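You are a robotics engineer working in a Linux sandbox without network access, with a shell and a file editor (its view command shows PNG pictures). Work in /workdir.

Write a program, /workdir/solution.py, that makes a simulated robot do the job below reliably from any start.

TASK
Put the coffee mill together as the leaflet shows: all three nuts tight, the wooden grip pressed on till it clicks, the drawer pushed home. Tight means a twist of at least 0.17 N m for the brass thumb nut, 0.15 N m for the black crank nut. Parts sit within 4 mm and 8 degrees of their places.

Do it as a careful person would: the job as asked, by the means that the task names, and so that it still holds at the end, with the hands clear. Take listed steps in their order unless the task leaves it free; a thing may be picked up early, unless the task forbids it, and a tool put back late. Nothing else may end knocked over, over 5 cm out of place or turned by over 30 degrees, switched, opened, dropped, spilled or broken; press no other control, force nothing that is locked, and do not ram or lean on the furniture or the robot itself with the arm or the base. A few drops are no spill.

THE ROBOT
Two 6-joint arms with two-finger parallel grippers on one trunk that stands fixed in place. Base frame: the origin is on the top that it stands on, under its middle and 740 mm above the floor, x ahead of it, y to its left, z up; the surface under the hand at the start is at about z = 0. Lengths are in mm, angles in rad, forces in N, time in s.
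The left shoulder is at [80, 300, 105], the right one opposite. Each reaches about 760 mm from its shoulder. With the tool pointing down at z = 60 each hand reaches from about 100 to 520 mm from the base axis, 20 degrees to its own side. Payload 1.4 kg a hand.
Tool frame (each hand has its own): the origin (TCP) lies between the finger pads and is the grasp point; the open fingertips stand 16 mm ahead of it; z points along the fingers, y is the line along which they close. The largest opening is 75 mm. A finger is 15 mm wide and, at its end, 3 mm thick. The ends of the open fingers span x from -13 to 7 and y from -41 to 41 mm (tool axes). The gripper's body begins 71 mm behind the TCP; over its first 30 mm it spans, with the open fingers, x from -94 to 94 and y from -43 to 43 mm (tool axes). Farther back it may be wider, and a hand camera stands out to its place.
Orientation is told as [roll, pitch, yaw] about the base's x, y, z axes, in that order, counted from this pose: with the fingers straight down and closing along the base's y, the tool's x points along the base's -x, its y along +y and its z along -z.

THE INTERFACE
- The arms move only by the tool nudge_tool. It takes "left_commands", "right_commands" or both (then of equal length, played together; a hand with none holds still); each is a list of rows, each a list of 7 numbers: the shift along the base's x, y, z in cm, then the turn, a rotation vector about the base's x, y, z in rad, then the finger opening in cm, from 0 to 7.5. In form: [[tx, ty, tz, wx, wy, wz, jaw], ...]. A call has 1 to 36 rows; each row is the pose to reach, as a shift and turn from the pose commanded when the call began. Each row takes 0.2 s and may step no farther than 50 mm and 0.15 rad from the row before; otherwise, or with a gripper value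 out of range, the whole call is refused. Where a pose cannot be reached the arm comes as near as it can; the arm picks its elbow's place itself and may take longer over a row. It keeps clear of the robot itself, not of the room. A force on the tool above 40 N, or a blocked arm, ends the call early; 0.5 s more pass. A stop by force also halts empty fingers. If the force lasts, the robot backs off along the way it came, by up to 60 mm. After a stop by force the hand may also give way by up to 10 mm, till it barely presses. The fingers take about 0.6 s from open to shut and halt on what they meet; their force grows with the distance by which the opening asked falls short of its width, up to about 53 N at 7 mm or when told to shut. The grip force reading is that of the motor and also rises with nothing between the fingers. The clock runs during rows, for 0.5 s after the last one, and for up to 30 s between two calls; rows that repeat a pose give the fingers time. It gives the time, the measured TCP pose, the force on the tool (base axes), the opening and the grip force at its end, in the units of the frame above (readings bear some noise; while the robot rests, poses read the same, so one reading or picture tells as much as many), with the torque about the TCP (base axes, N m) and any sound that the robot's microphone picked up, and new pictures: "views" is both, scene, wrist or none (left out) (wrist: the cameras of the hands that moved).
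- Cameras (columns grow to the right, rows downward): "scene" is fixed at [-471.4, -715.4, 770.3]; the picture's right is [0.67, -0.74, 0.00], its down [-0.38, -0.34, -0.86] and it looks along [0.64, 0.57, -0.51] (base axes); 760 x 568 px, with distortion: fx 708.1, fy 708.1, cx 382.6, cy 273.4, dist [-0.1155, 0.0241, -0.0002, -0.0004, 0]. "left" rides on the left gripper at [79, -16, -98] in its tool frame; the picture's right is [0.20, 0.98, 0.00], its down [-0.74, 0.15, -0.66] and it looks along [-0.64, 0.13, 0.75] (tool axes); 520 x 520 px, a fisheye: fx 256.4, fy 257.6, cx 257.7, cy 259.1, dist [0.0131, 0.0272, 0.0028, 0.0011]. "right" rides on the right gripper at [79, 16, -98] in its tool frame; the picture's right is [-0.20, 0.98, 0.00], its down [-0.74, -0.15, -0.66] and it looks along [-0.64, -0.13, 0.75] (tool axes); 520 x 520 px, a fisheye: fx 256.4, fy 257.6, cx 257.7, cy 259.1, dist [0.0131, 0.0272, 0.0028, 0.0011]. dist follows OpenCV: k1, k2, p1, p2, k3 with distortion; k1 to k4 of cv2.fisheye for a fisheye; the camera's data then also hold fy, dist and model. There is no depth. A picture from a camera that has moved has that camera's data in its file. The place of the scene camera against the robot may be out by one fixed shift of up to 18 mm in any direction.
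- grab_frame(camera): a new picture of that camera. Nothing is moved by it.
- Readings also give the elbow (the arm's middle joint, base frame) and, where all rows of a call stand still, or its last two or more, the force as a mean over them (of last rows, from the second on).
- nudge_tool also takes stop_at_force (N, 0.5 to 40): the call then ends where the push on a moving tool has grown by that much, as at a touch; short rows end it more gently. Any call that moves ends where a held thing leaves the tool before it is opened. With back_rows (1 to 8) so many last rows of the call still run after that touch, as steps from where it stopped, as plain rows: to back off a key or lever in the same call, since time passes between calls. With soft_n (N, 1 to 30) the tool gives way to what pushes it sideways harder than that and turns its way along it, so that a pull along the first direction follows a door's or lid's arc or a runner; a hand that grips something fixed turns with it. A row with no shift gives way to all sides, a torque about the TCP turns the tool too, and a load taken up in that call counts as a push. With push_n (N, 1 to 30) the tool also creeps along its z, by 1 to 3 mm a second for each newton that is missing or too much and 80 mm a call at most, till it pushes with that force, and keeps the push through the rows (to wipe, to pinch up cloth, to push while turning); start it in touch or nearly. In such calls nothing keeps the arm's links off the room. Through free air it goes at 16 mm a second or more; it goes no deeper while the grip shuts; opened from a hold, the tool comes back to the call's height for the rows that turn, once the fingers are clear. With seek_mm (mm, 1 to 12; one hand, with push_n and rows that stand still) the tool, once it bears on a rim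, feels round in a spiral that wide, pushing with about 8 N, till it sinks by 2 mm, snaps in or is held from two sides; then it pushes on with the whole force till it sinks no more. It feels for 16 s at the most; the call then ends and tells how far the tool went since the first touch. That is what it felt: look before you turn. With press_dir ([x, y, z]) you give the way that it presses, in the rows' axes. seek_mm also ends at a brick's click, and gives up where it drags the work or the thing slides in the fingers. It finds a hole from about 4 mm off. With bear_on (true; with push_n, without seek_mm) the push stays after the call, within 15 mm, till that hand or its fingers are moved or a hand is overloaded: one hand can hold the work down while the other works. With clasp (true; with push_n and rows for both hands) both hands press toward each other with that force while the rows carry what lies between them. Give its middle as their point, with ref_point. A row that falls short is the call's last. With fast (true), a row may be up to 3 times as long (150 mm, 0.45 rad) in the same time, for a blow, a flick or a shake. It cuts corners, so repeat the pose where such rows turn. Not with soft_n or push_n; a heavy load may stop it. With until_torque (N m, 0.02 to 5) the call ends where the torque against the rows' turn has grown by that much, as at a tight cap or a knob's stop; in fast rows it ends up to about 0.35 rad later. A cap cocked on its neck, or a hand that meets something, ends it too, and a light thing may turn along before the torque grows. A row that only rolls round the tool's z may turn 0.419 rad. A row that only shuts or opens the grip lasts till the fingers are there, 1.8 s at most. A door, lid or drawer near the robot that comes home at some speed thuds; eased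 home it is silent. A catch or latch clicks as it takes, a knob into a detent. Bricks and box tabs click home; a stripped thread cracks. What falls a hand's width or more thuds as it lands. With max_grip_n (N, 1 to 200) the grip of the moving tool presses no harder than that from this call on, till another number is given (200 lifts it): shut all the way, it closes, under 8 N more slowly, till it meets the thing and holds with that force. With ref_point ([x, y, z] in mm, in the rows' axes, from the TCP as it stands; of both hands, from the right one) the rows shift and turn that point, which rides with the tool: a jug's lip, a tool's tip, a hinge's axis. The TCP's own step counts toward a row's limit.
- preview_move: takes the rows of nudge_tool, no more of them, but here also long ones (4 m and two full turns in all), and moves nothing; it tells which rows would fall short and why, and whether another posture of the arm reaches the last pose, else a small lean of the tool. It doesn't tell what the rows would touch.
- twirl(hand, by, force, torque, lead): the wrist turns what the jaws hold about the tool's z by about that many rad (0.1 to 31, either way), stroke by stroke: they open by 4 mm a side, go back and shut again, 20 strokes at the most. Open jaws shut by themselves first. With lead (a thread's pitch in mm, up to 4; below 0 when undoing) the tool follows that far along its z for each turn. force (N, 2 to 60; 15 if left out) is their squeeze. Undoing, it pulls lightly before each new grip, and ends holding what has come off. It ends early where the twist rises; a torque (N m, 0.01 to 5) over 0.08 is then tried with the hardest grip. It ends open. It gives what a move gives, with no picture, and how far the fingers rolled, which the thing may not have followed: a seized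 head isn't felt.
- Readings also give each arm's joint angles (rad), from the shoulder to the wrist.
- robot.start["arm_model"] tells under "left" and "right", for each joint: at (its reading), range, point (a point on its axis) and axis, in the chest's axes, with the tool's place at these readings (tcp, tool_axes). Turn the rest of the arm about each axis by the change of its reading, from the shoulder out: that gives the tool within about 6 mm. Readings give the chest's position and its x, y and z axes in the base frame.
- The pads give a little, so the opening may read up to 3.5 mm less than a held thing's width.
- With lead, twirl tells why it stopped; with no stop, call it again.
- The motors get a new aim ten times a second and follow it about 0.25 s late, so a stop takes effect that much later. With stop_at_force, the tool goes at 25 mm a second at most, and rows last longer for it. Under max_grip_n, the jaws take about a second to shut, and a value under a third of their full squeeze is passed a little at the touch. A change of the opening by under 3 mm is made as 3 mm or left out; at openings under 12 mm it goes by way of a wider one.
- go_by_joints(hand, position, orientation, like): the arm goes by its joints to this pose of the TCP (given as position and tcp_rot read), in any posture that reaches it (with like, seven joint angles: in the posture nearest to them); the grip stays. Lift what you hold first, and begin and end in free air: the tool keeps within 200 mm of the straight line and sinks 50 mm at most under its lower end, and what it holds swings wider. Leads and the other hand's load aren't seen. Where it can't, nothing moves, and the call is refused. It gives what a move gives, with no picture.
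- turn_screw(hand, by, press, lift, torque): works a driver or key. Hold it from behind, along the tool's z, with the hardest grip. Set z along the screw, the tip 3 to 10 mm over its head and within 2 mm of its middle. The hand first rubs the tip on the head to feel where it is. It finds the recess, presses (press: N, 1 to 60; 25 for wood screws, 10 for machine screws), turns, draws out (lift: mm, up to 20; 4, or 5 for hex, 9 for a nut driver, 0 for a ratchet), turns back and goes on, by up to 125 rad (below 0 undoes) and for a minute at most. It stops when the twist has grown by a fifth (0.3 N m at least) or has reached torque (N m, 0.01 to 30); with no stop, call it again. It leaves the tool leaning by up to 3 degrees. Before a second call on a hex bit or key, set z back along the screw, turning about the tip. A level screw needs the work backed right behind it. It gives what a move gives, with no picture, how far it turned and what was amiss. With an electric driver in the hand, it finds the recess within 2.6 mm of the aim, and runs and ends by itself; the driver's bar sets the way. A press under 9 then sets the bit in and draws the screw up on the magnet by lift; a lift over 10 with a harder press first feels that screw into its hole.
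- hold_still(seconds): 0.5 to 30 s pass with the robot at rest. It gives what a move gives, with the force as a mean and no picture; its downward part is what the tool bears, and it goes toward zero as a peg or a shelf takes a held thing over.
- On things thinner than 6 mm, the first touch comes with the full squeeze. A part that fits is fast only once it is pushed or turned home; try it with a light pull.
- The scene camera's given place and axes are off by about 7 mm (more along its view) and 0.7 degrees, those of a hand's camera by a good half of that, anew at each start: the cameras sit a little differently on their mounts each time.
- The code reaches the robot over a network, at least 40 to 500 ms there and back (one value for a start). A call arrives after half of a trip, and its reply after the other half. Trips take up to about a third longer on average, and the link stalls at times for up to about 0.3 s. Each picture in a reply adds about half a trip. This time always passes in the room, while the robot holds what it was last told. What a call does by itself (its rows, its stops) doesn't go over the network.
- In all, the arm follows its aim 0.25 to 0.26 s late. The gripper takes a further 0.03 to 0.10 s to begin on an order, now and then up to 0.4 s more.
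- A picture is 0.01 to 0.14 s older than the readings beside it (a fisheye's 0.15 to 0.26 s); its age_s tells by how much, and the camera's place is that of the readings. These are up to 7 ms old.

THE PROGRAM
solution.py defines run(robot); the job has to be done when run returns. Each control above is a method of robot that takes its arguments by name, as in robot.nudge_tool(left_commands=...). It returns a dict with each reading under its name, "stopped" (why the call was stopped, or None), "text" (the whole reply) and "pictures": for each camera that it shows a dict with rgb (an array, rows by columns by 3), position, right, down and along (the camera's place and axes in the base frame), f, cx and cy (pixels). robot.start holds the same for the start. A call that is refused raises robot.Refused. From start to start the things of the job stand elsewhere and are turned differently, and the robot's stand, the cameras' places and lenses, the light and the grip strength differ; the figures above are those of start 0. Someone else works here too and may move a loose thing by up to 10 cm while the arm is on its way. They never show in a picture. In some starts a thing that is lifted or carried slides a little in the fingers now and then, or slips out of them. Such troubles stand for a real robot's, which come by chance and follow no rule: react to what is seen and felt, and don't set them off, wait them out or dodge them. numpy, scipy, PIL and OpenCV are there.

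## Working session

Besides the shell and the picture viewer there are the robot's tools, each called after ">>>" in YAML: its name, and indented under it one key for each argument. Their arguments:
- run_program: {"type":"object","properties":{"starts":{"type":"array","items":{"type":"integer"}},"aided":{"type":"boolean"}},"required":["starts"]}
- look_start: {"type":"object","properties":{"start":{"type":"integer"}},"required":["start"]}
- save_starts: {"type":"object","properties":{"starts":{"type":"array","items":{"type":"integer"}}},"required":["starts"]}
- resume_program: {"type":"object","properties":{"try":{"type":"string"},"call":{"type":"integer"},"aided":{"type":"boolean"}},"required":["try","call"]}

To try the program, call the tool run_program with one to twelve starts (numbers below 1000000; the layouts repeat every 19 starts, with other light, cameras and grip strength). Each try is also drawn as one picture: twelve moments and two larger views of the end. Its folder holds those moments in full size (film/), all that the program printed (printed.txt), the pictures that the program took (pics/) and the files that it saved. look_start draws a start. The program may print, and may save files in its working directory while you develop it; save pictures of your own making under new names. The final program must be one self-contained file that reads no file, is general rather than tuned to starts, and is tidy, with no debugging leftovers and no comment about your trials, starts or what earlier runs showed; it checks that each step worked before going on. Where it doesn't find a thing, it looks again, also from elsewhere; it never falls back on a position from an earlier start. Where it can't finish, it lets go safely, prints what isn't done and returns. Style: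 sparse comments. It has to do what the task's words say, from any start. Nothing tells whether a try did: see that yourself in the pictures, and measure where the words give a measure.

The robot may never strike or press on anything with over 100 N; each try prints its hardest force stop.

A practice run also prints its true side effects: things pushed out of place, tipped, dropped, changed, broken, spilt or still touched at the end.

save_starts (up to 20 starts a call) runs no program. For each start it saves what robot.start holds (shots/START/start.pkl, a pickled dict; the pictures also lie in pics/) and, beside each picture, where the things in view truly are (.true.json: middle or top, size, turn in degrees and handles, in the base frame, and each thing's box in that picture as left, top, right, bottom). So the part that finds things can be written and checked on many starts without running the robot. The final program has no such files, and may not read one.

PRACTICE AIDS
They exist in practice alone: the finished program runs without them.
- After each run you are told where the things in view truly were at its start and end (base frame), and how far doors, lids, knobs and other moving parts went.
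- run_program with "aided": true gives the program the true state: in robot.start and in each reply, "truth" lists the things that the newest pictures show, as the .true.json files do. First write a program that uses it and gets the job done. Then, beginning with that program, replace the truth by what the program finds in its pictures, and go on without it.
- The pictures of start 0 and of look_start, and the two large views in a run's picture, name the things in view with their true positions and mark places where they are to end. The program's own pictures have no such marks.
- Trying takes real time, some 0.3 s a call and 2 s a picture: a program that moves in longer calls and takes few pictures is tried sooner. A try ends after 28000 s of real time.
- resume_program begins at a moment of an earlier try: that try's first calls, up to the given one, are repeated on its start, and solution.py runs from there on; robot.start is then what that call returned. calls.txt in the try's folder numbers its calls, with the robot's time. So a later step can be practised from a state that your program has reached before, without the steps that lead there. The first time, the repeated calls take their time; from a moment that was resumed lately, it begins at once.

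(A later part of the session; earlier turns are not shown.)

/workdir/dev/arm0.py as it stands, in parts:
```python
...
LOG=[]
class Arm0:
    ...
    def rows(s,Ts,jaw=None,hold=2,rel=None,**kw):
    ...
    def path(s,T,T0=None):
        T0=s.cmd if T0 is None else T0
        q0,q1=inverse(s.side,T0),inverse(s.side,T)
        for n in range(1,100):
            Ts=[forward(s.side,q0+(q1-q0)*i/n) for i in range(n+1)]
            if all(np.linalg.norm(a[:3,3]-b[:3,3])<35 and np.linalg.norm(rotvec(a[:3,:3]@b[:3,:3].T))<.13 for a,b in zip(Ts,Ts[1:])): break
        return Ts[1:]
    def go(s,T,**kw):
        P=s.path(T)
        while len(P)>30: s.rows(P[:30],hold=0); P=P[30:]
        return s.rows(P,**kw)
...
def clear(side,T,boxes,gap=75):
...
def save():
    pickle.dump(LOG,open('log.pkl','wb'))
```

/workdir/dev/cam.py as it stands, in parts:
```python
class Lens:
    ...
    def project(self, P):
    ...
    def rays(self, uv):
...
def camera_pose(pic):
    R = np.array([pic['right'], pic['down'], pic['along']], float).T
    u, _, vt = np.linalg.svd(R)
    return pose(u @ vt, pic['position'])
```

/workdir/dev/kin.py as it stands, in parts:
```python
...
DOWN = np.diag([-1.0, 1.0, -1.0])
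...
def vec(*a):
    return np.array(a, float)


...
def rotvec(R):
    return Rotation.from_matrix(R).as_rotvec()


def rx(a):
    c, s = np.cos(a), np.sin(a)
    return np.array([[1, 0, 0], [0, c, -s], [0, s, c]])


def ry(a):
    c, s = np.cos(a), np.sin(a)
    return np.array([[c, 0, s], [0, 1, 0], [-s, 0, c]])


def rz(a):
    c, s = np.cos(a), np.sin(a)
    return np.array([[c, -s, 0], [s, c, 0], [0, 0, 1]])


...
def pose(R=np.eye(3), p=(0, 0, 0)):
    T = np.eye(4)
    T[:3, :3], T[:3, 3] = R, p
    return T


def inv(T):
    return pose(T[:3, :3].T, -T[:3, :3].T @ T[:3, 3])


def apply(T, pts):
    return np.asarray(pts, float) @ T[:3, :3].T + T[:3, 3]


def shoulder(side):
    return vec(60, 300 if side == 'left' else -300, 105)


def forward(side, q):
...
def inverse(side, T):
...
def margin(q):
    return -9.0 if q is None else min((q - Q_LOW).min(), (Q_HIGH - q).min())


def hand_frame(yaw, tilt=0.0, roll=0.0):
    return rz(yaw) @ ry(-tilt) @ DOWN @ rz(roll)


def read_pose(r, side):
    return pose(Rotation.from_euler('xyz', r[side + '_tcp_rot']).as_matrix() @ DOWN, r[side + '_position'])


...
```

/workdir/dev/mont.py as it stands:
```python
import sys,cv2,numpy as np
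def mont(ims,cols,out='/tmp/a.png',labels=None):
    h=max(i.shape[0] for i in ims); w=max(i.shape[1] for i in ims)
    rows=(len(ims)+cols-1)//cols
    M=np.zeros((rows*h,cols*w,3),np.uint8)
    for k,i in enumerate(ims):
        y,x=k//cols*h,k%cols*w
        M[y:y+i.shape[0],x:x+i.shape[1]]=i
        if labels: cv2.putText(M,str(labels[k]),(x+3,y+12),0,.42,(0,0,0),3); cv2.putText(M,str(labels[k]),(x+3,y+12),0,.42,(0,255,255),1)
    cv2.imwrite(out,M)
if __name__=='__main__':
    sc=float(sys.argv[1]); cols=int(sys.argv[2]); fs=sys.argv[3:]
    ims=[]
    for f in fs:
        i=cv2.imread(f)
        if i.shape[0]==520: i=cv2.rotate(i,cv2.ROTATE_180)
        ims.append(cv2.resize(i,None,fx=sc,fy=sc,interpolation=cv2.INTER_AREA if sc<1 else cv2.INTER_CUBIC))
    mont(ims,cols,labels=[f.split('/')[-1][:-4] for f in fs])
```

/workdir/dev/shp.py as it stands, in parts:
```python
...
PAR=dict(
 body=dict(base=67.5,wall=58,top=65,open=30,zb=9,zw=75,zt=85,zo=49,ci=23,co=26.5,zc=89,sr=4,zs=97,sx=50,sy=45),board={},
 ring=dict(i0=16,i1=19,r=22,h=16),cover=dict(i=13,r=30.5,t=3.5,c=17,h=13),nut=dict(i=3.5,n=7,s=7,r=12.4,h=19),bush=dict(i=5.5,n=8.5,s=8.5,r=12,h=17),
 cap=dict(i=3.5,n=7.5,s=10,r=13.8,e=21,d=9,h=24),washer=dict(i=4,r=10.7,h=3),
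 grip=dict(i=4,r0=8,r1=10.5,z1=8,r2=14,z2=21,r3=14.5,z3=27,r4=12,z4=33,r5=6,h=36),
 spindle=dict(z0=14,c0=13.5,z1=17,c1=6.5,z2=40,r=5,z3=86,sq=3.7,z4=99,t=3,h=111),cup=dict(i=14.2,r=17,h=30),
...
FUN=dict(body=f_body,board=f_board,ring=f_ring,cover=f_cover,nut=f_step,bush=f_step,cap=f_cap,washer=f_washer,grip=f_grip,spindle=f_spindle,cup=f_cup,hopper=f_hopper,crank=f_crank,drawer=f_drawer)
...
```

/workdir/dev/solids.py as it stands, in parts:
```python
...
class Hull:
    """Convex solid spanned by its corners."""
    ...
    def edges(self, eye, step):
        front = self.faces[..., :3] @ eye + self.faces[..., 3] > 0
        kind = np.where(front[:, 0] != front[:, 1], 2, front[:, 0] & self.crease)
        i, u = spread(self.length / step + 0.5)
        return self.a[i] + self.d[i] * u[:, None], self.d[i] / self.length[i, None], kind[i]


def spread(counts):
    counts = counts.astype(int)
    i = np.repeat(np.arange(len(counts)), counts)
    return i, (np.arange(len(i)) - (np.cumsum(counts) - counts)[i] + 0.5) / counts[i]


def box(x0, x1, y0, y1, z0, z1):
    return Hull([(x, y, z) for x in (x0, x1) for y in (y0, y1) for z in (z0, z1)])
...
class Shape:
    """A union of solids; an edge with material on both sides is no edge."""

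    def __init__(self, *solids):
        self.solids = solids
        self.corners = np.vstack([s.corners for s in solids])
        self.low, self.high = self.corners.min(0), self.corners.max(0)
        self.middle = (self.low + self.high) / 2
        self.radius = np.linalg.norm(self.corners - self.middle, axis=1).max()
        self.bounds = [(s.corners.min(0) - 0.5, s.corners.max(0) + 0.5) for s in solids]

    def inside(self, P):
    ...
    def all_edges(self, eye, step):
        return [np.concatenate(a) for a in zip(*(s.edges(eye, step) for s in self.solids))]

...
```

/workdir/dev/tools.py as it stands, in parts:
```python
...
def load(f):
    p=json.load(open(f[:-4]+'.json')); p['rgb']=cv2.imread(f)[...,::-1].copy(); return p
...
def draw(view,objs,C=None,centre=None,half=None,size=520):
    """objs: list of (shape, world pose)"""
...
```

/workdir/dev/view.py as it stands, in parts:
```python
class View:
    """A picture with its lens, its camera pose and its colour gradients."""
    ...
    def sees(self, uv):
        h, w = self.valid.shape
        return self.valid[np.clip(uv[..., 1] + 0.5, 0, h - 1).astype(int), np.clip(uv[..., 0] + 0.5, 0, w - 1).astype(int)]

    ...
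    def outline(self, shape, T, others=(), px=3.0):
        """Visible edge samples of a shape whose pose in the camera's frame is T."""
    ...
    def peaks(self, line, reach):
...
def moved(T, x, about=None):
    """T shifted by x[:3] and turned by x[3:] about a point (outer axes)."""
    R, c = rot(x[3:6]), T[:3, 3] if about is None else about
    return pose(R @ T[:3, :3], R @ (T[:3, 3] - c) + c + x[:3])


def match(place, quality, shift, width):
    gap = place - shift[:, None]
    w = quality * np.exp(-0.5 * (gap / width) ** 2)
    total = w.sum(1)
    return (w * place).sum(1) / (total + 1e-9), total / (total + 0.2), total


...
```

View /tmp/a.png

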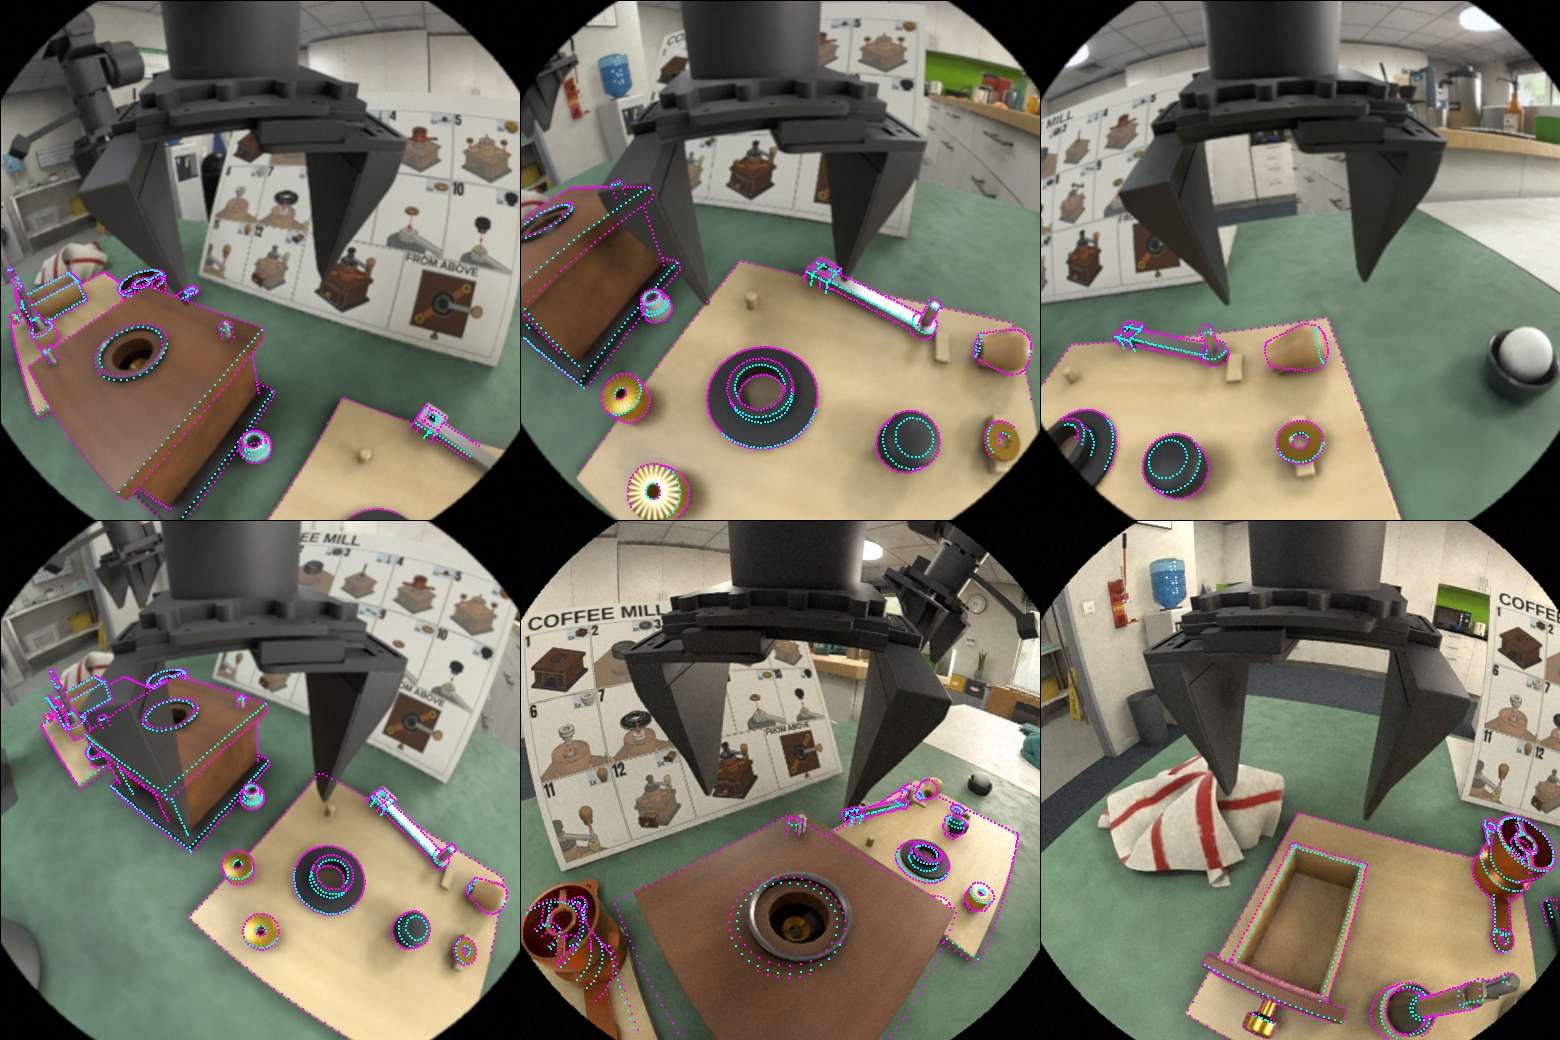

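```bash
cd /workdir/dev && cat > ex2.py <<'E'
def run(robot):
    A={h:Arm0(robot,h) for h in ('left','right')}
    things={ (t['name'],tuple(t['centre'])):t for t in robot.start['truth']}
    body=[t for t in things.values() if 'body' in t['name']][0]; bc=np.array(body['centre'])
    bb=[t for t in things.values() if 'burr board' in t['name']][0]; o=np.array(bb['centre'])
    boxes=list(things.values())+[dict(name='leaflet',centre=[o[0]+265,o[1]-240,133],size=[500,193,265],yaw=-90),dict(name='x',centre=[o[0],o[1]-460,20],size=[300,300,40],yaw=0)]
    rng=np.random.default_rng(int(bc[0]))
    for h in ('right','left'):
        a=A[h]; sh=shoulder(h); home=pose(hand_frame(0,.3),[330,sh[1]*1.3,200])
        if h=='right':
            A['left'].go(pose(hand_frame(0,.3),[330,390,200]))
        def ok(Ts): return min(clear(h,t,boxes) for t in Ts)>20
        a.go(home)
        for g in (75,45,20,0):
            a.rows([a.cmd],jaw=g,hold=6,views='wrist'); LOG[-1]['tag']='finger'
        a.jaw=75; n=0
        for k in range(3000):
            if n>=20: break
            mid=vec(o[0],o[1]-(460 if h=='right' else 0),0)
            tgt=(bc if n%2 else mid)*[1,1,0]+vec(*rng.uniform(-60,60,2),rng.uniform(60,200))
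            az=np.arctan2(*(tgt-sh)[1::-1])
            R=rz(az)@ry(-rng.uniform(-.1,.5))@rx(rng.normal()*.15)@DOWN@rz(rng.uniform(-1.8,1.8))
            if n%5==4: R=hand_frame(az+rng.uniform(-1.3,1.3),rng.uniform(.4,.8))
            T=pose(R,tgt); q=inverse(h,T)
            if margin(q)<.02 or q[1]<-.3 or not ok(a.path(T)): continue
            a.go(T,hold=3,views='wrist'); LOG[-1]['tag']='cal'; n+=1
        q=inverse(h,a.cmd); q[1]=min(q[1],.1); q[2]=1.2; q[3]=1.0; a.go(forward(h,q))
        a.go(home)
    save()
E
cat kin.py arm0.py ex2.py > ../solution.py
```

```text
(no output)
```

>>> run_program:
  starts: [0,3,16]
  aided: true

```text
start 0: the program ran to its end; ended at 177 s after 57 calls; force stops 0; side effects: none; picture: runs/005_start0/film.png
truly, at the start (base frame, mm): coffee mill body middle [285.0, 27.0, 49.0], turned -85.0 degrees; ring burr middle [233.0, 148.0, 16.0], turned -113.0 degrees; burr spindle middle [230.0, 245.0, 64.0], turned -90.0 degrees; copper hopper middle [364.0, 158.0, 34.0], turned 176.0 degrees; spindle bush middle [307.0, -51.0, 9.0], turned 151.0 degrees; hopper cover middle [277.0, -160.0, 15.0], turned -90.0 degrees; mill crank middle [367.0, -205.0, 21.0], turned -109.0 degrees; brass washer middle [280.0, -295.0, 18.0], turned -90.0 degrees; grounds drawer middle [254.0, 322.0, 31.0], turned -90.0 degrees; brass thumb nut middle [236.0, -96.0, 18.0], turned -31.0 degrees; brass thumb nut middle [207.0, -142.0, 18.0], turned -16.0 degrees; black crank nut middle [270.0, -238.0, 20.0], turned 11.0 degrees; wooden crank grip middle [339.0, -302.0, 21.0], turned 52.0 degrees; burr board middle [280.0, 250.0, 17.0], turned -90.0 degrees; crank board middle [280.0, -210.0, 10.0], turned -90.0 degrees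; red-striped towel middle [346.0, 471.0, 20.0], its own corners [[441.0, 548.0, 2.0], [374.0, 463.0, 1.0], [283.0, 393.0, 1.0], [299.0, 580.0, 1.0]], 24% lying open
truly, at the end (base frame, mm): coffee mill body middle [285.0, 27.0, 49.0], turned -85.0 degrees; ring burr middle [233.0, 148.0, 16.0], turned -113.0 degrees; burr spindle middle [230.0, 245.0, 64.0], turned -90.0 degrees; copper hopper middle [364.0, 158.0, 34.0], turned 176.0 degrees; spindle bush middle [307.0, -51.0, 9.0], turned 151.0 degrees; hopper cover middle [277.0, -160.0, 15.0], turned -90.0 degrees; mill crank middle [367.0, -205.0, 21.0], turned -109.0 degrees; brass washer middle [280.0, -295.0, 18.0], turned -90.0 degrees; grounds drawer middle [254.0, 322.0, 31.0], turned -90.0 degrees; brass thumb nut middle [236.0, -96.0, 18.0], turned -31.0 degrees; brass thumb nut middle [207.0, -142.0, 18.0], turned -16.0 degrees; black crank nut middle [270.0, -238.0, 20.0], turned 11.0 degrees; wooden crank grip middle [339.0, -302.0, 21.0], turned 52.0 degrees; table football ball middle [284.0, -437.0, 22.0], turned 106.0 degrees; red-striped towel middle [346.0, 471.0, 20.0], its own corners [[441.0, 548.0, 2.0], [374.0, 463.0, 1.0], [283.0, 393.0, 1.0], [299.0, 580.0, 1.0]], 24% lying open; small ball dish middle [284.0, -437.0, 10.0], turned -74.0 degrees

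start 3: the program ran to its end; ended at 195 s after 57 calls; force stops 0; side effects: none; picture: runs/005_start3/film.png
truly, at the start (base frame, mm): coffee mill body middle [269.0, 71.0, 49.0], turned -93.0 degrees; ring burr middle [225.0, 187.0, 16.0], turned 28.0 degrees; burr spindle middle [230.0, 295.0, 64.0], turned -90.0 degrees; copper hopper middle [360.0, 247.0, 34.0], turned 150.0 degrees; spindle bush middle [185.0, -182.0, 17.0], turned -90.0 degrees; hopper cover middle [277.0, -110.0, 15.0], turned -90.0 degrees; mill crank middle [340.0, -177.0, 23.0], turned -90.0 degrees; brass washer middle [280.0, -245.0, 18.0], turned -90.0 degrees; grounds drawer middle [172.0, 389.0, 30.0], turned 175.0 degrees; brass thumb nut middle [342.0, -51.0, 18.0], turned -25.0 degrees; brass thumb nut middle [227.0, -184.0, 18.0], turned 37.0 degrees; black crank nut middle [282.0, -46.0, 20.0], turned -9.0 degrees; wooden crank grip middle [406.0, -174.0, 13.0], turned -83.0 degrees; table football ball middle [354.0, -357.0, 22.0], turned 106.0 degrees; small ball dish middle [354.0, -357.0, 10.0], turned -74.0 degrees; burr board middle [280.0, 300.0, 17.0], turned -90.0 degrees
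truly, at the end (base frame, mm): coffee mill body middle [269.0, 71.0, 49.0], turned -93.0 degrees; ring burr middle [225.0, 187.0, 16.0], turned 28.0 degrees; burr spindle middle [230.0, 295.0, 64.0], turned -90.0 degrees; copper hopper middle [360.0, 247.0, 34.0], turned 150.0 degrees; spindle bush middle [185.0, -182.0, 17.0], turned -90.0 degrees; hopper cover middle [277.0, -110.0, 15.0], turned -90.0 degrees; mill crank middle [340.0, -177.0, 23.0], turned -90.0 degrees; brass washer middle [280.0, -245.0, 18.0], turned -90.0 degrees; grounds drawer middle [172.0, 389.0, 30.0], turned 175.0 degrees; brass thumb nut middle [342.0, -51.0, 18.0], turned -25.0 degrees; brass thumb nut middle [227.0, -184.0, 18.0], turned 37.0 degrees; black crank nut middle [282.0, -46.0, 20.0], turned -9.0 degrees; wooden crank grip middle [406.0, -174.0, 13.0], turned -83.0 degrees; table football ball middle [354.0, -357.0, 22.0], turned 106.0 degrees; small ball dish middle [354.0, -357.0, 10.0], turned -74.0 degrees; burr board middle [280.0, 300.0, 17.0], turned -90.0 degrees

start 16: the program ran to its end; ended at 202 s after 57 calls; force stops 0; side effects: none; picture: runs/005_start16/film.png
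truly, at the start (base frame, mm): coffee mill body middle [260.0, 120.0, 49.0], turned -90.0 degrees; ring burr middle [204.0, 277.0, 16.0], turned 94.0 degrees; burr spindle middle [235.0, 350.0, 64.0], turned -91.0 degrees; copper hopper middle [359.0, 280.0, 34.0], turned -135.0 degrees; spindle bush middle [361.0, -16.0, 17.0], turned -171.0 degrees; hopper cover middle [277.0, -60.0, 15.0], turned -90.0 degrees; mill crank middle [325.0, -171.0, 23.0], turned -83.0 degrees; brass washer middle [280.0, -195.0, 18.0], turned -90.0 degrees; grounds drawer middle [260.0, 427.0, 31.0], turned -91.0 degrees; brass thumb nut middle [163.0, -53.0, 12.0], turned 87.0 degrees; brass thumb nut middle [257.0, 6.0, 18.0], turned 151.0 degrees; black crank nut middle [275.0, -151.0, 20.0], turned -27.0 degrees; wooden crank grip middle [146.0, 66.0, 13.0], turned -47.0 degrees; table football ball middle [347.0, -291.0, 22.0], turned 89.0 degrees; small ball dish middle [347.0, -291.0, 10.0], turned -91.0 degrees; burr board middle [285.0, 354.0, 17.0], turned -91.0 degrees
truly, at the end (base frame, mm): coffee mill body middle [260.0, 120.0, 49.0], turned -90.0 degrees; ring burr middle [204.0, 277.0, 16.0], turned 94.0 degrees; burr spindle middle [235.0, 350.0, 64.0], turned -91.0 degrees; copper hopper middle [359.0, 280.0, 34.0], turned -135.0 degrees; spindle bush middle [361.0, -16.0, 17.0], turned -171.0 degrees; hopper cover middle [277.0, -60.0, 15.0], turned -90.0 degrees; mill crank middle [325.0, -171.0, 23.0], turned -83.0 degrees; brass washer middle [280.0, -195.0, 18.0], turned -90.0 degrees; grounds drawer middle [260.0, 427.0, 31.0], turned -91.0 degrees; brass thumb nut middle [163.0, -53.0, 12.0], turned 87.0 degrees; brass thumb nut middle [257.0, 6.0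, 18.0], turned 151.0 degrees; black crank nut middle [275.0, -151.0, 20.0], turned -27.0 degrees; wooden crank grip middle [146.0, 66.0, 13.0], turned -47.0 degrees; table football ball middle [347.0, -291.0, 22.0], turned 89.0 degrees; burr board middle [285.0, 354.0, 17.0], turned -91.0 degrees; small ball dish middle [347.0, -291.0, 10.0], turned -91.0 degrees
```

```bash
ls /workdir/runs
```

```text
002_start0
003_start0
004_start0
005_start0
005_start16
005_start3
```

```bash
cd /workdir/dev; cat > t6.py <<'E'
from tools import *
L=pickle.load(open('../runs/005_start3/log.pkl','rb'))
F=[e for e in L if e.get('tag')=='finger']
ims=[]
for e in (F[0],F[2]):
    p=e['r']['pictures'][e['side']]; print(e['r'][e['side']+'_finger_gap'], (inv(read_pose(e['r'],e['side']))@camera_pose(p)).round(3))
    im=(255*(p['rgb'][...,::-1]/255.)**.6).astype(np.uint8)[220:420,100:460]
    im=cv2.resize(im,None,fx=3.5,fy=3.5,interpolation=cv2.INTER_CUBIC)
    for u in range(100,460,20): cv2.putText(im,str(u),(int((u-100+.5)*3.5)-12,12),0,.4,(0,255,255)); cv2.line(im,(int((u-100+.5)*3.5),14),(int((u-100+.5)*3.5),22),(0,255,255))
    for v in range(240,420,20): cv2.putText(im,str(v),(10,int((v-220+.5)*3.5)+4),0,.4,(0,255,255)); cv2.line(im,(0,int((v-220+.5)*3.5)),(8,int((v-220+.5)*3.5)),(0,255,255))
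    ims.append(im)
print([e['r'][e['side']+'_finger_gap'] for e in F])
mont(ims,1)
E
python3 t6.py
```

```text
75.1 [[ -0.2   -0.74  -0.64  79.15]
 [  0.98  -0.15  -0.13  17.46]
 [ -0.    -0.66   0.75 -98.18]
 [  0.     0.     0.     1.  ]]
20.1 [[ -0.2   -0.74  -0.64  79.22]
 [  0.98  -0.15  -0.13  17.36]
 [ -0.    -0.66   0.75 -98.07]
 [  0.     0.     0.     1.  ]]
[75.1, 44.9, 20.1, 0.0, 75.1, 44.9, 20.1, 0.0]
```

View /tmp/a.png

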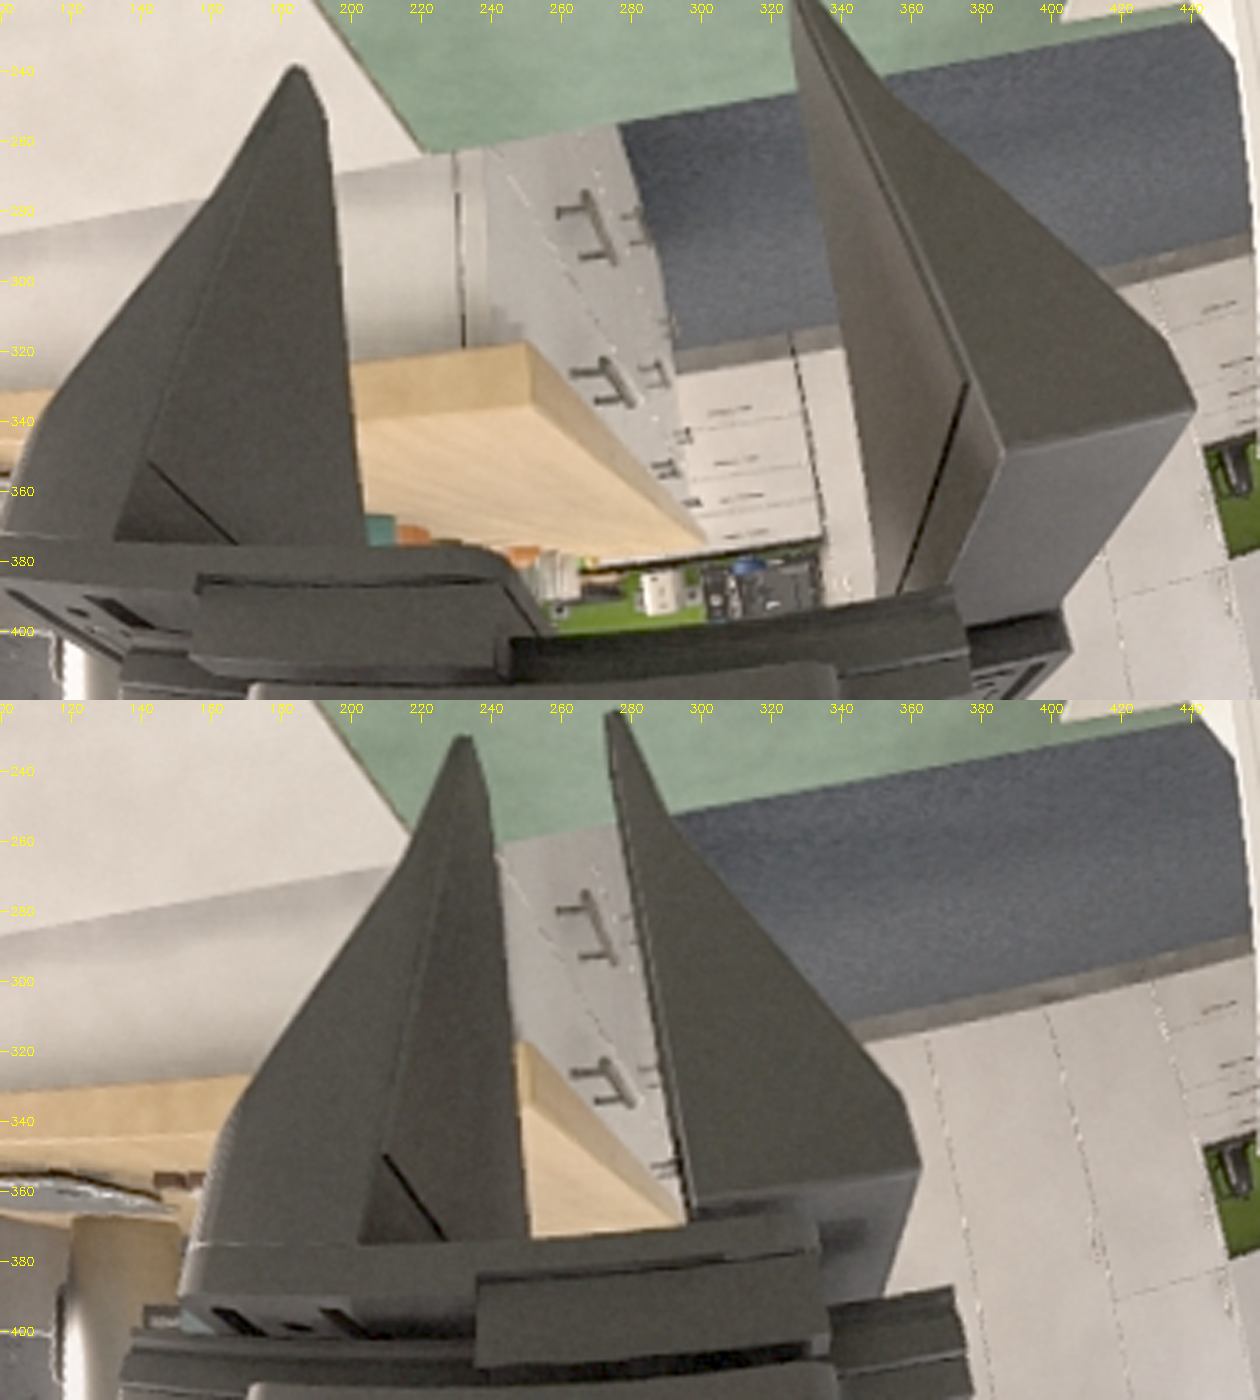

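```bash
cd /workdir/dev; cat > t7.py <<'E'
from tools import *
L=pickle.load(open('../runs/005_start3/log.pkl','rb'))
F=[e for e in L if e.get('tag')=='finger']
p=F[0]['r']['pictures']['right']; M=inv(read_pose(F[0]['r'],'right'))@camera_pose(p); le=Lens(p)
def tri(a,b,sg):
    A=np.zeros((3,3));B=np.zeros(3)
    for uv,g in((a,75),(b,20)):
        d=M[:3,:3]@le.rays(vec(*uv)); o=M[:3,3]-[0,sg*g/2,0]; Q=np.eye(3)-np.outer(d,d); A+=Q;B+=Q@o
    return np.linalg.solve(A,B)
def onplane(uv,g,sg):
    d=M[:3,:3]@le.rays(vec(*uv)); o=M[:3,3]-[0,sg*g/2,0]; return o-d*o[1]/d[1]
for a,b,s in [((386,348.5),(297,361.5),1),((441,335.5),(362,352),1),((432,318),(357,334),1),((355,248),(293,253),1),((183.5,238),(231.5,229.5),-1),((193,255),(239,248),-1),((142,351),(209,349),-1),((112,337),(166,338),-1),((160,276),(212,269),-1)]: print(tri(a,b,s))
print('plane')
for uv in [(183.5,238),(189,243),(193,255),(196,290),(199,320),(203,366),(165,275),(142,351)]: print(uv,onplane(uv,75,-1))
for s in range(19):
    d=pickle.load(open(f'../shots/{s}/start.pkl','rb')); o=[]
    for h in('left','right'):
        p=d['pictures'][h]; M=inv(read_pose(d,h))@camera_pose(p)
        if s==0: globals()['M'+h]=M
        g=p['rgb'].astype(float); gr=(g[...,1]-g[...,0])/(g.sum(2)+30)
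        dark=cv2.GaussianBlur(g.max(2),(0,0),1)<75
        n,lab=cv2.connectedComponents(cv2.morphologyEx(dark.astype(np.uint8),cv2.MORPH_OPEN,np.ones((2,2))))
        tips=[]
        for u0,u1 in((160,230),(300,360)):
            ys,xs=np.nonzero(lab[200:300,u0:u1]==np.bincount(lab[290,u0-30:u1+30])[1:].argmax()+1); 
            tips+= [xs[ys==ys.min()].mean()+u0,ys.min()+200] if len(ys) else [0,0]
        o+=[M[:3,3].round(1),np.degrees(rotvec(M[:3,:3]@globals()['M'+h][:3,:3].T)).round(1),np.round(tips)]
    print(s,*o)
E
python3 t7.py
```

```text
[  7.65   4.72 -64.07]
[  6.53  24.8  -63.74]
[  5.89  24.94 -56.5 ]
[  6.43   8.15 -14.23]
[ 7.91 -1.16 12.2 ]
[-5.   -0.41 12.49]
[  7.07  -4.27 -55.81]
[  6.08 -23.31 -48.86]
[  5.52  -9.07 -13.44]
plane
(183.5, 238) [ 9.52  0.   10.02]
(189, 243) [ 3.22  0.   13.63]
(193, 255) [-4.19  0.   11.82]
(196, 290) [-16.69   0.    -3.87]
(199, 320) [-26.94   0.   -17.12]
(203, 366) [-40.55   0.   -38.59]
(165, 275) [ 13.19   0.   -21.79]
(142, 351) [ 12.32   0.   -58.78]
0 [ 79.2 -17.1 -98.7] [0. 0. 0.] [195. 222. 334. 247.] [ 77.7  15.9 -98.1] [0. 0. 0.] [196. 241. 336. 218.]
1 [ 79.5 -16.1 -98.9] [-0.1 -0.  -0. ] [182. 208. 324. 233.] [ 78.   14.8 -98.1] [ 0.   0.1 -0.1] [191. 233. 326. 210.]
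2 [ 78.  -15.6 -98.5] [-0.1 -0.  -0. ] [160. 210. 339. 239.] [ 79.8  16.2 -97.9] [-0.1  0.  -0.1] [192. 237. 335. 213.]
3 [ 77.6 -16.5 -98.7] [-0.1 -0.1  0.1] [182. 219. 316. 266.] [ 79.2  17.6 -98. ] [-0.1 -0.  -0. ] [185. 240. 330. 216.]
4 [ 77.7 -16.3 -99.1] [ 0.1 -0.  -0. ] [170. 200. 331. 240.] [ 79.2  17.5 -98.1] [ 0.1  0.1 -0.1] [190. 246. 329. 224.]
5 [ 78.5 -15.7 -98.7] [ 0.  -0.1 -0. ] [192. 200. 324. 244.] [ 79.6  15.8 -98.2] [-0. -0. -0.] [193. 226. 344. 202.]
6 [ 79.3 -15.2 -98.9] [-0.  -0.1  0.1] [184. 211. 322. 235.] [ 79.4  15.  -98. ] [-0.1 -0.1  0.1] [193. 240. 328. 217.]
7 [ 78.2 -15.1 -98.5] [ 0.  -0.1  0.1] [194. 200. 339. 210.] [ 80.   15.9 -98.2] [-0.  -0.   0.1] [160. 214. 342. 203.]
8 [ 79.8 -16.1 -98.4] [ 0.1 -0.2  0.1] [204. 200. 330. 237.] [ 78.3  15.4 -98.1] [ 0.  -0.1  0. ] [194. 240. 330. 218.]
9 [ 79.3 -17.2 -98.7] [-0.  -0.1  0. ] [190. 209. 332. 234.] [ 77.6  15.9 -98. ] [-0.1 -0.   0.1] [188. 234. 334. 209.]
10 [ 78.  -17.1 -99. ] [-0.  0. -0.] [186. 214. 332. 241.] [ 78.3  17.9 -98.2] [-0.1  0.1 -0. ] [190. 236. 328. 214.]
11 [ 79.1 -15.6 -98.7] [ 0.1 -0.1  0.1] [184. 219. 320. 244.] [ 78.8  15.4 -97.9] [ 0.1  0.1 -0. ] [192. 239. 334. 214.]
12 [ 78.1 -16.6 -98.7] [0.1 0.  0.1] [194. 200. 334. 237.] [ 78.4  17.4 -98.4] [0.1 0.1 0.1] [188. 233. 329. 207.]
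13 [ 78.7 -15.  -99. ] [ 0.  -0.2  0.1] [204. 200. 321. 237.] [ 79.7  15.3 -98.1] [-0.1 -0.1  0. ] [183. 237. 322. 213.]
14 [ 78.3 -15.8 -98.7] [-0.1 -0.   0. ] [182. 219. 322. 243.] [ 79.9  16.3 -97.9] [ 0. -0.  0.] [191. 235. 332. 211.]
15 [ 78.3 -15.5 -98.6] [-0.  -0.1  0. ] [194. 200. 328. 243.] [ 79.7  16.1 -98. ] [-0.1  0.   0.1] [164. 213. 330. 216.]
16 [ 78.8 -17.4 -99. ] [ 0.  -0.   0.1] [192. 213. 332. 237.] [ 77.5  16.9 -98.1] [0.  0.1 0.2] [194. 242. 330. 219.]
17 [ 79.1 -16.9 -98.9] [-0.1 -0.1  0.1] [188. 218. 336. 244.] [ 77.9  15.9 -98.1] [-0.1 -0.   0.1] [185. 238. 330. 213.]
18 [ 77.7 -16.7 -99.2] [-0.1 -0.   0.1] [206. 216. 328. 244.] [ 79.   17.8 -97.9] [-0.1 -0.   0. ] [191. 241. 338. 214.]
```

```bash
cd /workdir/dev; python3 - <<'E'
s=open('solids.py').read()
s=s.replace("""        i, u = spread(self.length / step + 0.5)
        return self.a[i] + self.d[i] * u[:, None], self.d[i] / self.length[i, None], kind[i]
""","""        i, u = spread(self.length / step + 0.5)
        kind = np.minimum(kind[i], self.limit[i, (u * 40).astype(int)])
        return self.a[i] + self.d[i] * u[:, None], self.d[i] / self.length[i, None], kind

    def join(self, shape):
        \"\"\"Drops edges that run flush into a neighbouring solid.\"\"\"
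        P = self.a[:, None] + self.d[:, None] * ((np.arange(40) + 0.5) / 40)[:, None]
        n, m = 0.7 * self.faces[:, None, 0, :3], 0.7 * self.faces[:, None, 1, :3]
        covered = shape.inside(P + n - m) | shape.inside(P - n + m)
        self.limit = np.where(covered, shape.inside(P + n + m), 2)
""")
s=s.replace("""for s in solids]

    def inside""","""for s in solids]
        for s in solids:
            if isinstance(s, Hull):
                s.join(self)

    def inside""")
s=s.replace('''    """A union of solids; an edge with material on both sides is no edge."""

''','')
open('solids.py','w').write(s)
E
cat > ba.py <<'E'
from tools import *
import copy
class BA:
    """blocks: name -> (value, sigma); items: (view, kind, blocknames, fn(values)->T cam)"""
    def __init__(s,PAR,FUN):
        s.PAR,s.FUN=copy.deepcopy(PAR),FUN; s.P0=copy.deepcopy(PAR); s.x={}; s.sig={}; s.items=[]; s.free={}; s.shsig=2.0
    def block(s,n,sig):
        if n not in s.x: s.x[n]=np.zeros(len(sig)); s.sig[n]=np.array(sig,float)
    def shapes(s): return {k:s.FUN[k](s.PAR[k]) for k in {i[1] for i in s.items}}
    def T(s,it): return it[3](*[s.x[b] for b in it[2]])
    def step(s,reach,occl=True):
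        idx={};n=0
        for b in s.x: idx[b]=np.arange(n,n+len(s.x[b])); n+=len(s.x[b])
        for k,ps in s.free.items(): idx[k]=np.arange(n,n+len(ps)); n+=len(ps)
        x=np.concatenate(list(s.x.values())+[[s.PAR[k][p]-s.P0[k][p] for p in ps] for k,ps in s.free.items()])
        sg=np.concatenate(list(s.sig.values())+[[s.shsig]*len(ps) for ps in s.free.values()])
        S=s.shapes(); dS={k:[s.FUN[k]({**s.PAR[k],p:s.PAR[k][p]+1e-4}) for p in ps] for k,ps in s.free.items() if k in S}
        Ts=[s.T(i) for i in s.items]; obs=[]; by={}
        for it,T in zip(s.items,Ts): by.setdefault(id(it[0]),[]).append((S[it[1]],T))
        for num,(it,T) in enumerate(zip(s.items,Ts)):
            v,k,bs,fn=it
            if not v.sees(v.lens.project(apply(T,S[k].corners))).any(): continue
            oth=[(copy.copy(a),b) for a,b in by[id(v)] if b is not T] if occl else []
            l=v.outline(S[k],T,oth)
            if len(l.uv)<4: continue
            cols=[];J=[]
            for bi,b in enumerate(bs):
                for j in range(len(s.x[b])):
                    a=[s.x[c].copy() for c in bs]; a[bi][j]+=1e-4
                    J.append(((v.lens.project(apply(fn(*a),l.points))-l.uv)*l.normal).sum(1)/1e-4); cols.append(idx[b][j])
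            if k in dS:
                eye=inv(T)[:3,3]; n0=len(S[k].all_edges(eye,l.step)[0])
                for j,sh in enumerate(dS[k]):
                    P=sh.all_edges(eye,l.step)[0]
                    if len(P)!=n0: continue
                    d=((v.lens.project(apply(T,P[l.index]))-l.uv)*l.normal).sum(1)/1e-4
                    if np.abs(d).max()<50: J.append(d); cols.append(idx[k][j])
            obs.append((np.array(cols),np.array(J).T,*v.peaks(l,reach),np.where(l.kind==2,1,.4),num))
        dx=np.zeros(n)
        for width in np.geomspace(max(reach/1.6,1),max(reach/4,.7),6):
            H=np.diag(sg**-2.); g=-x/sg**2
            for c,J,pl,q,wt,_ in obs:
                t,w,_=match(pl,q,J@dx[c],width); w=w*wt/(2.5*width**2)
                H[np.ix_(c,c)]+=J.T@(J*w[:,None]); g[c]+=J.T@(w*t)
            dx=np.linalg.solve(H,g)
        s.score=np.full(len(s.items),np.nan); s.n=np.zeros(len(s.items))
        for c,J,pl,q,wt,num in obs: s.score[num]=(np.minimum(match(pl,q,J@dx[c],.8)[2],1)*wt).sum()/wt.sum(); s.n[num]=len(wt)
        for b in s.x: s.x[b]=s.x[b]+dx[idx[b]]
        for k,ps in s.free.items():
            for j,p in enumerate(ps): s.PAR[k][p]+=float(dx[idx[k][j]])
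        s.cov=np.linalg.inv(H); s.idx=idx
        return np.nansum(s.score*s.n)/s.n.sum()
    def report(s):
        sd=np.sqrt(np.diag(s.cov))
        for k,ps in s.free.items():
            sel=np.array([i[1]==k for i in s.items])
            print(k,'%.2f'%(np.nansum((s.score*s.n)[sel])/max(s.n[sel].sum(),1)),' '.join('%s=%.2f%s'%(p,s.PAR[k][p],'?' if sd[s.idx[k][j]]>.4 else '') for j,p in enumerate(ps)))
E
cat >> shp.py <<'E'
def f_finger(p,sg):
    def sec(z,xf,xn,t,y0=0): return [(x,sg*y,z) for x in (xf,xn) for y in (y0,t)]
    a=sec(p['z0'],p['f0'],p['n0'],p['t0']); b=sec(p['z1'],p['f1'],p['n1'],p['t1']); c=sec(-13,p['f2'],p['n1'],p['t2']); d=sec(p['z3'],p['f3'],p['n1'],p['t3']); e=sec(p['z4'],p['f3']-8,p['n1'],p['t3'])
    return Shape(Hull(a+b),Hull(b+c),Hull(c+d),Hull(d+e))
PAR['finger']=dict(z0=15,f0=-1,n0=6,t0=2.5,z1=11,f1=-5,n1=7,t1=3.2,f2=-24,t2=8.5,z3=-56,f3=-54,t3=25,z4=-64)
E
cat > fb.py <<'E'
from ba import *
def ff(p): return f_finger(p,1)
b=BA({'finger':PAR['finger']},{'finger':ff}); 
MIR=np.diag([1.,-1,1,1])
views=[]
def add(key,r,h):
    p=r['pictures'][h]; v=View(p); v.valid[372:]=False; M=inv(read_pose(r,h))@camera_pose(p); g=r[h+'_finger_gap']
    b.block(key,[2.5,2.5,2.5,.007,.007,.007])
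    for U in (pose(p=(0,g/2,0)),pose(p=(0,-g/2,0))@MIR):
        b.items.append((v,'finger',[key],lambda x,M=M,U=U:inv(moved(M,x))@U))
    views.append((v,key,h,M))
for s in range(19):
    d=pickle.load(open(f'../shots/{s}/start.pkl','rb'))
    for h in('left','right'): add((s,h),d,h)
for s in (0,3,16):
    for e in pickle.load(open(f'../runs/005_start{s}/log.pkl','rb')):
        if e.get('tag')=='finger' and e['r'][e['side']+'_finger_gap']>10: add((s,e['side']),e['r'],e['side'])
for r in (12,8,5): print(b.step(r))
b.free={'finger':list(PAR['finger'])}
for r in (8,6,5,4,3,3,2,2,2): print(b.step(r))
b.report()
X={h:np.array([x for k,x in b.x.items() if k[1]==h]) for h in('left','right')}
for h in X: print(h,X[h].mean(0),X[h].std(0)*[1,1,1,57,57,57])
print(b.score.reshape(-1,2).mean(1))
print(np.sqrt(np.diag(b.cov))[b.idx[(1,'left')]],np.sqrt(np.diag(b.cov))[b.idx[(0,'left')]])
S=b.shapes()['finger']; ims=[]
for i in (1,7,40,43):
    v=views[i][0]; v.rgb=255*(v.rgb/255)**.6
    ims.append(draw(v,[(S,v.C@b.T(it)) for it in b.items if it[0] is v],centre=apply(v.C@inv(views[i][3]),vec(0,0,-10)),half=65,size=700)[130:600])
mont(ims,2)
pickle.dump((b.PAR,b.x),open('finger.pkl','wb'))
E
time python3 fb.py
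```

```text
0.40482948525566526
0.4734383785658072
0.49437775421425073
0.5624317893642872
0.5728283193487929
0.5849924346688279
0.5959762819661364
0.6091605960791621
0.6090707863000683
0.6125124226698337
0.6124965137582562
0.6139405372037484
finger 0.61 z0=14.74 f0=-2.80? n0=4.16? t0=3.80 z1=13.54 f1=-6.42? n1=7.10 t1=2.32 f2=-26.72? t2=7.04 z3=-54.94 f3=-51.81? t3=24.34 z4=-62.69
left [ 0.37 -0.33  0.79 -0.    0.   -0.01] [2.96 1.63 3.25 0.19 0.23 0.17]
right [ 0.08 -0.44 -1.42 -0.    0.    0.  ] [3.5  2.07 3.4  0.22 0.17 0.23]
[0.67 0.6  0.62 0.63 0.64 0.67 0.62 0.58 0.57 0.71 0.65 0.66 0.62 0.67 0.55 0.66 0.59 0.7  0.6  0.65 0.66 0.64 0.67 0.67 0.6  0.63 0.59 0.63 0.64 0.65 0.6
 0.65 0.52 0.62 0.63 0.67 0.61 0.71 0.61 0.57 0.54 0.59 0.65 0.56 0.63 0.57 0.55 0.56 0.58 0.53 0.6  0.58 0.55 0.5  0.57 0.51]
[0.45 0.52 0.34 0.   0.   0.  ] [0.4  0.21 0.27 0.   0.   0.  ]
real	0m13.143s
user	0m12.652s
sys	0m1.445s
```

View /tmp/a.png

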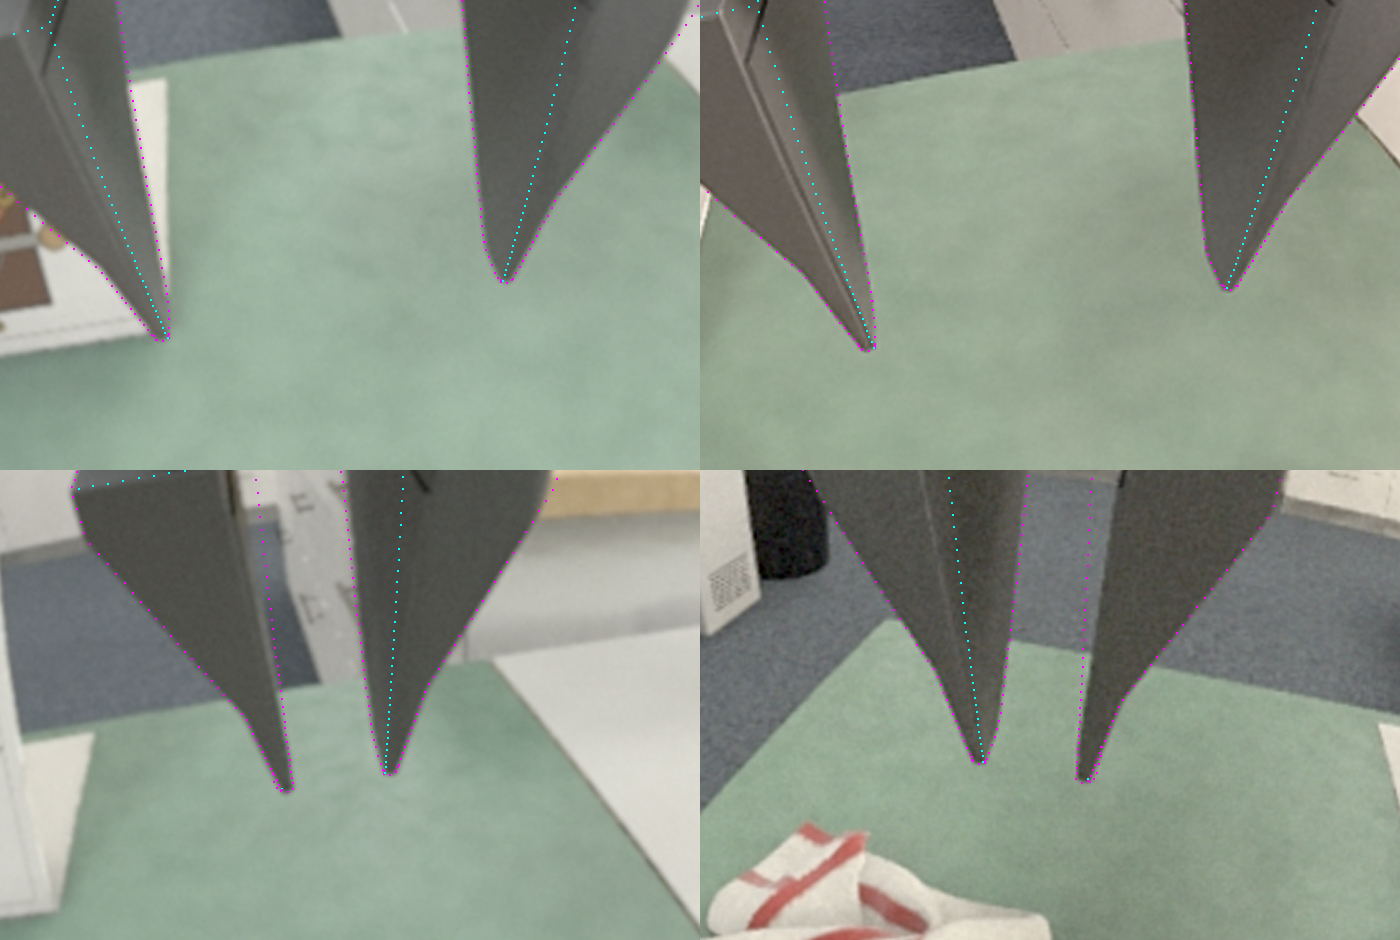

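```bash
cd /workdir/dev; python3 - <<'E'
s=open('shp.py').read()
s=s[:s.index('def f_finger')]+'''def f_finger(p,sg):
    def sec(z,xf,xn,t): return [(x,sg*y,z) for x in (xf,xn) for y in (p['y0']+(15-z)*p['y1']/75,t)]
    a=sec(p['z0'],p['f0'],p['n0'],p['t0']); b=sec(p['z1'],p['f1'],p['n1'],p['t1']); c=sec(p['z2'],p['f2'],p['n1'],p['t2']); d=sec(p['z3'],p['f3'],p['n1'],p['t3']); e=sec(p['z4'],p['f3']-8,p['n1'],p['t3'])
    return Shape(Hull(a+b),Hull(b+c),Hull(c+d),Hull(d+e))
PAR['finger']=dict(z0=15.5,f0=-2,n0=5,t0=2.5,z1=11,f1=-8,n1=7,t1=3.2,z2=-13,f2=-25,t2=8,z3=-55,f3=-54,t3=24.5,z4=-63,y0=0,y1=4.5)
'''
open('shp.py','w').write(s)
s=open('fb.py').read()
s=s.replace("[2.5,2.5,2.5,.007","[3,2,3,.007")
open('fb.py','w').write(s)
E
time python3 fb.py | tail -8
```

```text
0.6921952877529763
0.6950808617236824
finger 0.70 z0=13.48? f0=-2.05? n0=7.87? t0=2.27 z1=10.82? f1=-7.02? n1=6.96? t1=3.37 z2=-11.84? f2=-29.19? t2=7.38 z3=-54.10? f3=-66.10? t3=24.89 z4=-61.95? y0=-0.68 y1=4.39
left [ 0.84 -0.14  1.06 -0.    0.   -0.  ] [2.99 1.74 3.28 0.22 0.21 0.18]
right [ 0.64 -0.96 -1.16 -0.    0.   -0.  ] [3.56 2.04 3.43 0.18 0.16 0.18]
[0.74 0.68 0.71 0.66 0.76 0.73 0.67 0.65 0.66 0.77 0.73 0.71 0.68 0.73 0.63 0.73 0.67 0.75 0.68 0.73 0.74 0.71 0.74 0.73 0.71 0.68 0.66 0.7  0.71 0.69 0.69
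 0.74 0.58 0.64 0.74 0.74 0.7  0.76 0.65 0.63 0.64 0.67 0.72 0.76 0.72 0.68 0.77 0.65 0.67 0.71 0.67 0.67 0.68 0.62 0.64 0.64]
[0.49 0.51 0.52 0.   0.   0.  ] [0.46 0.19 0.47 0.   0.   0.  ]
real	0m13.566s
user	0m13.959s
sys	0m0.965s
```

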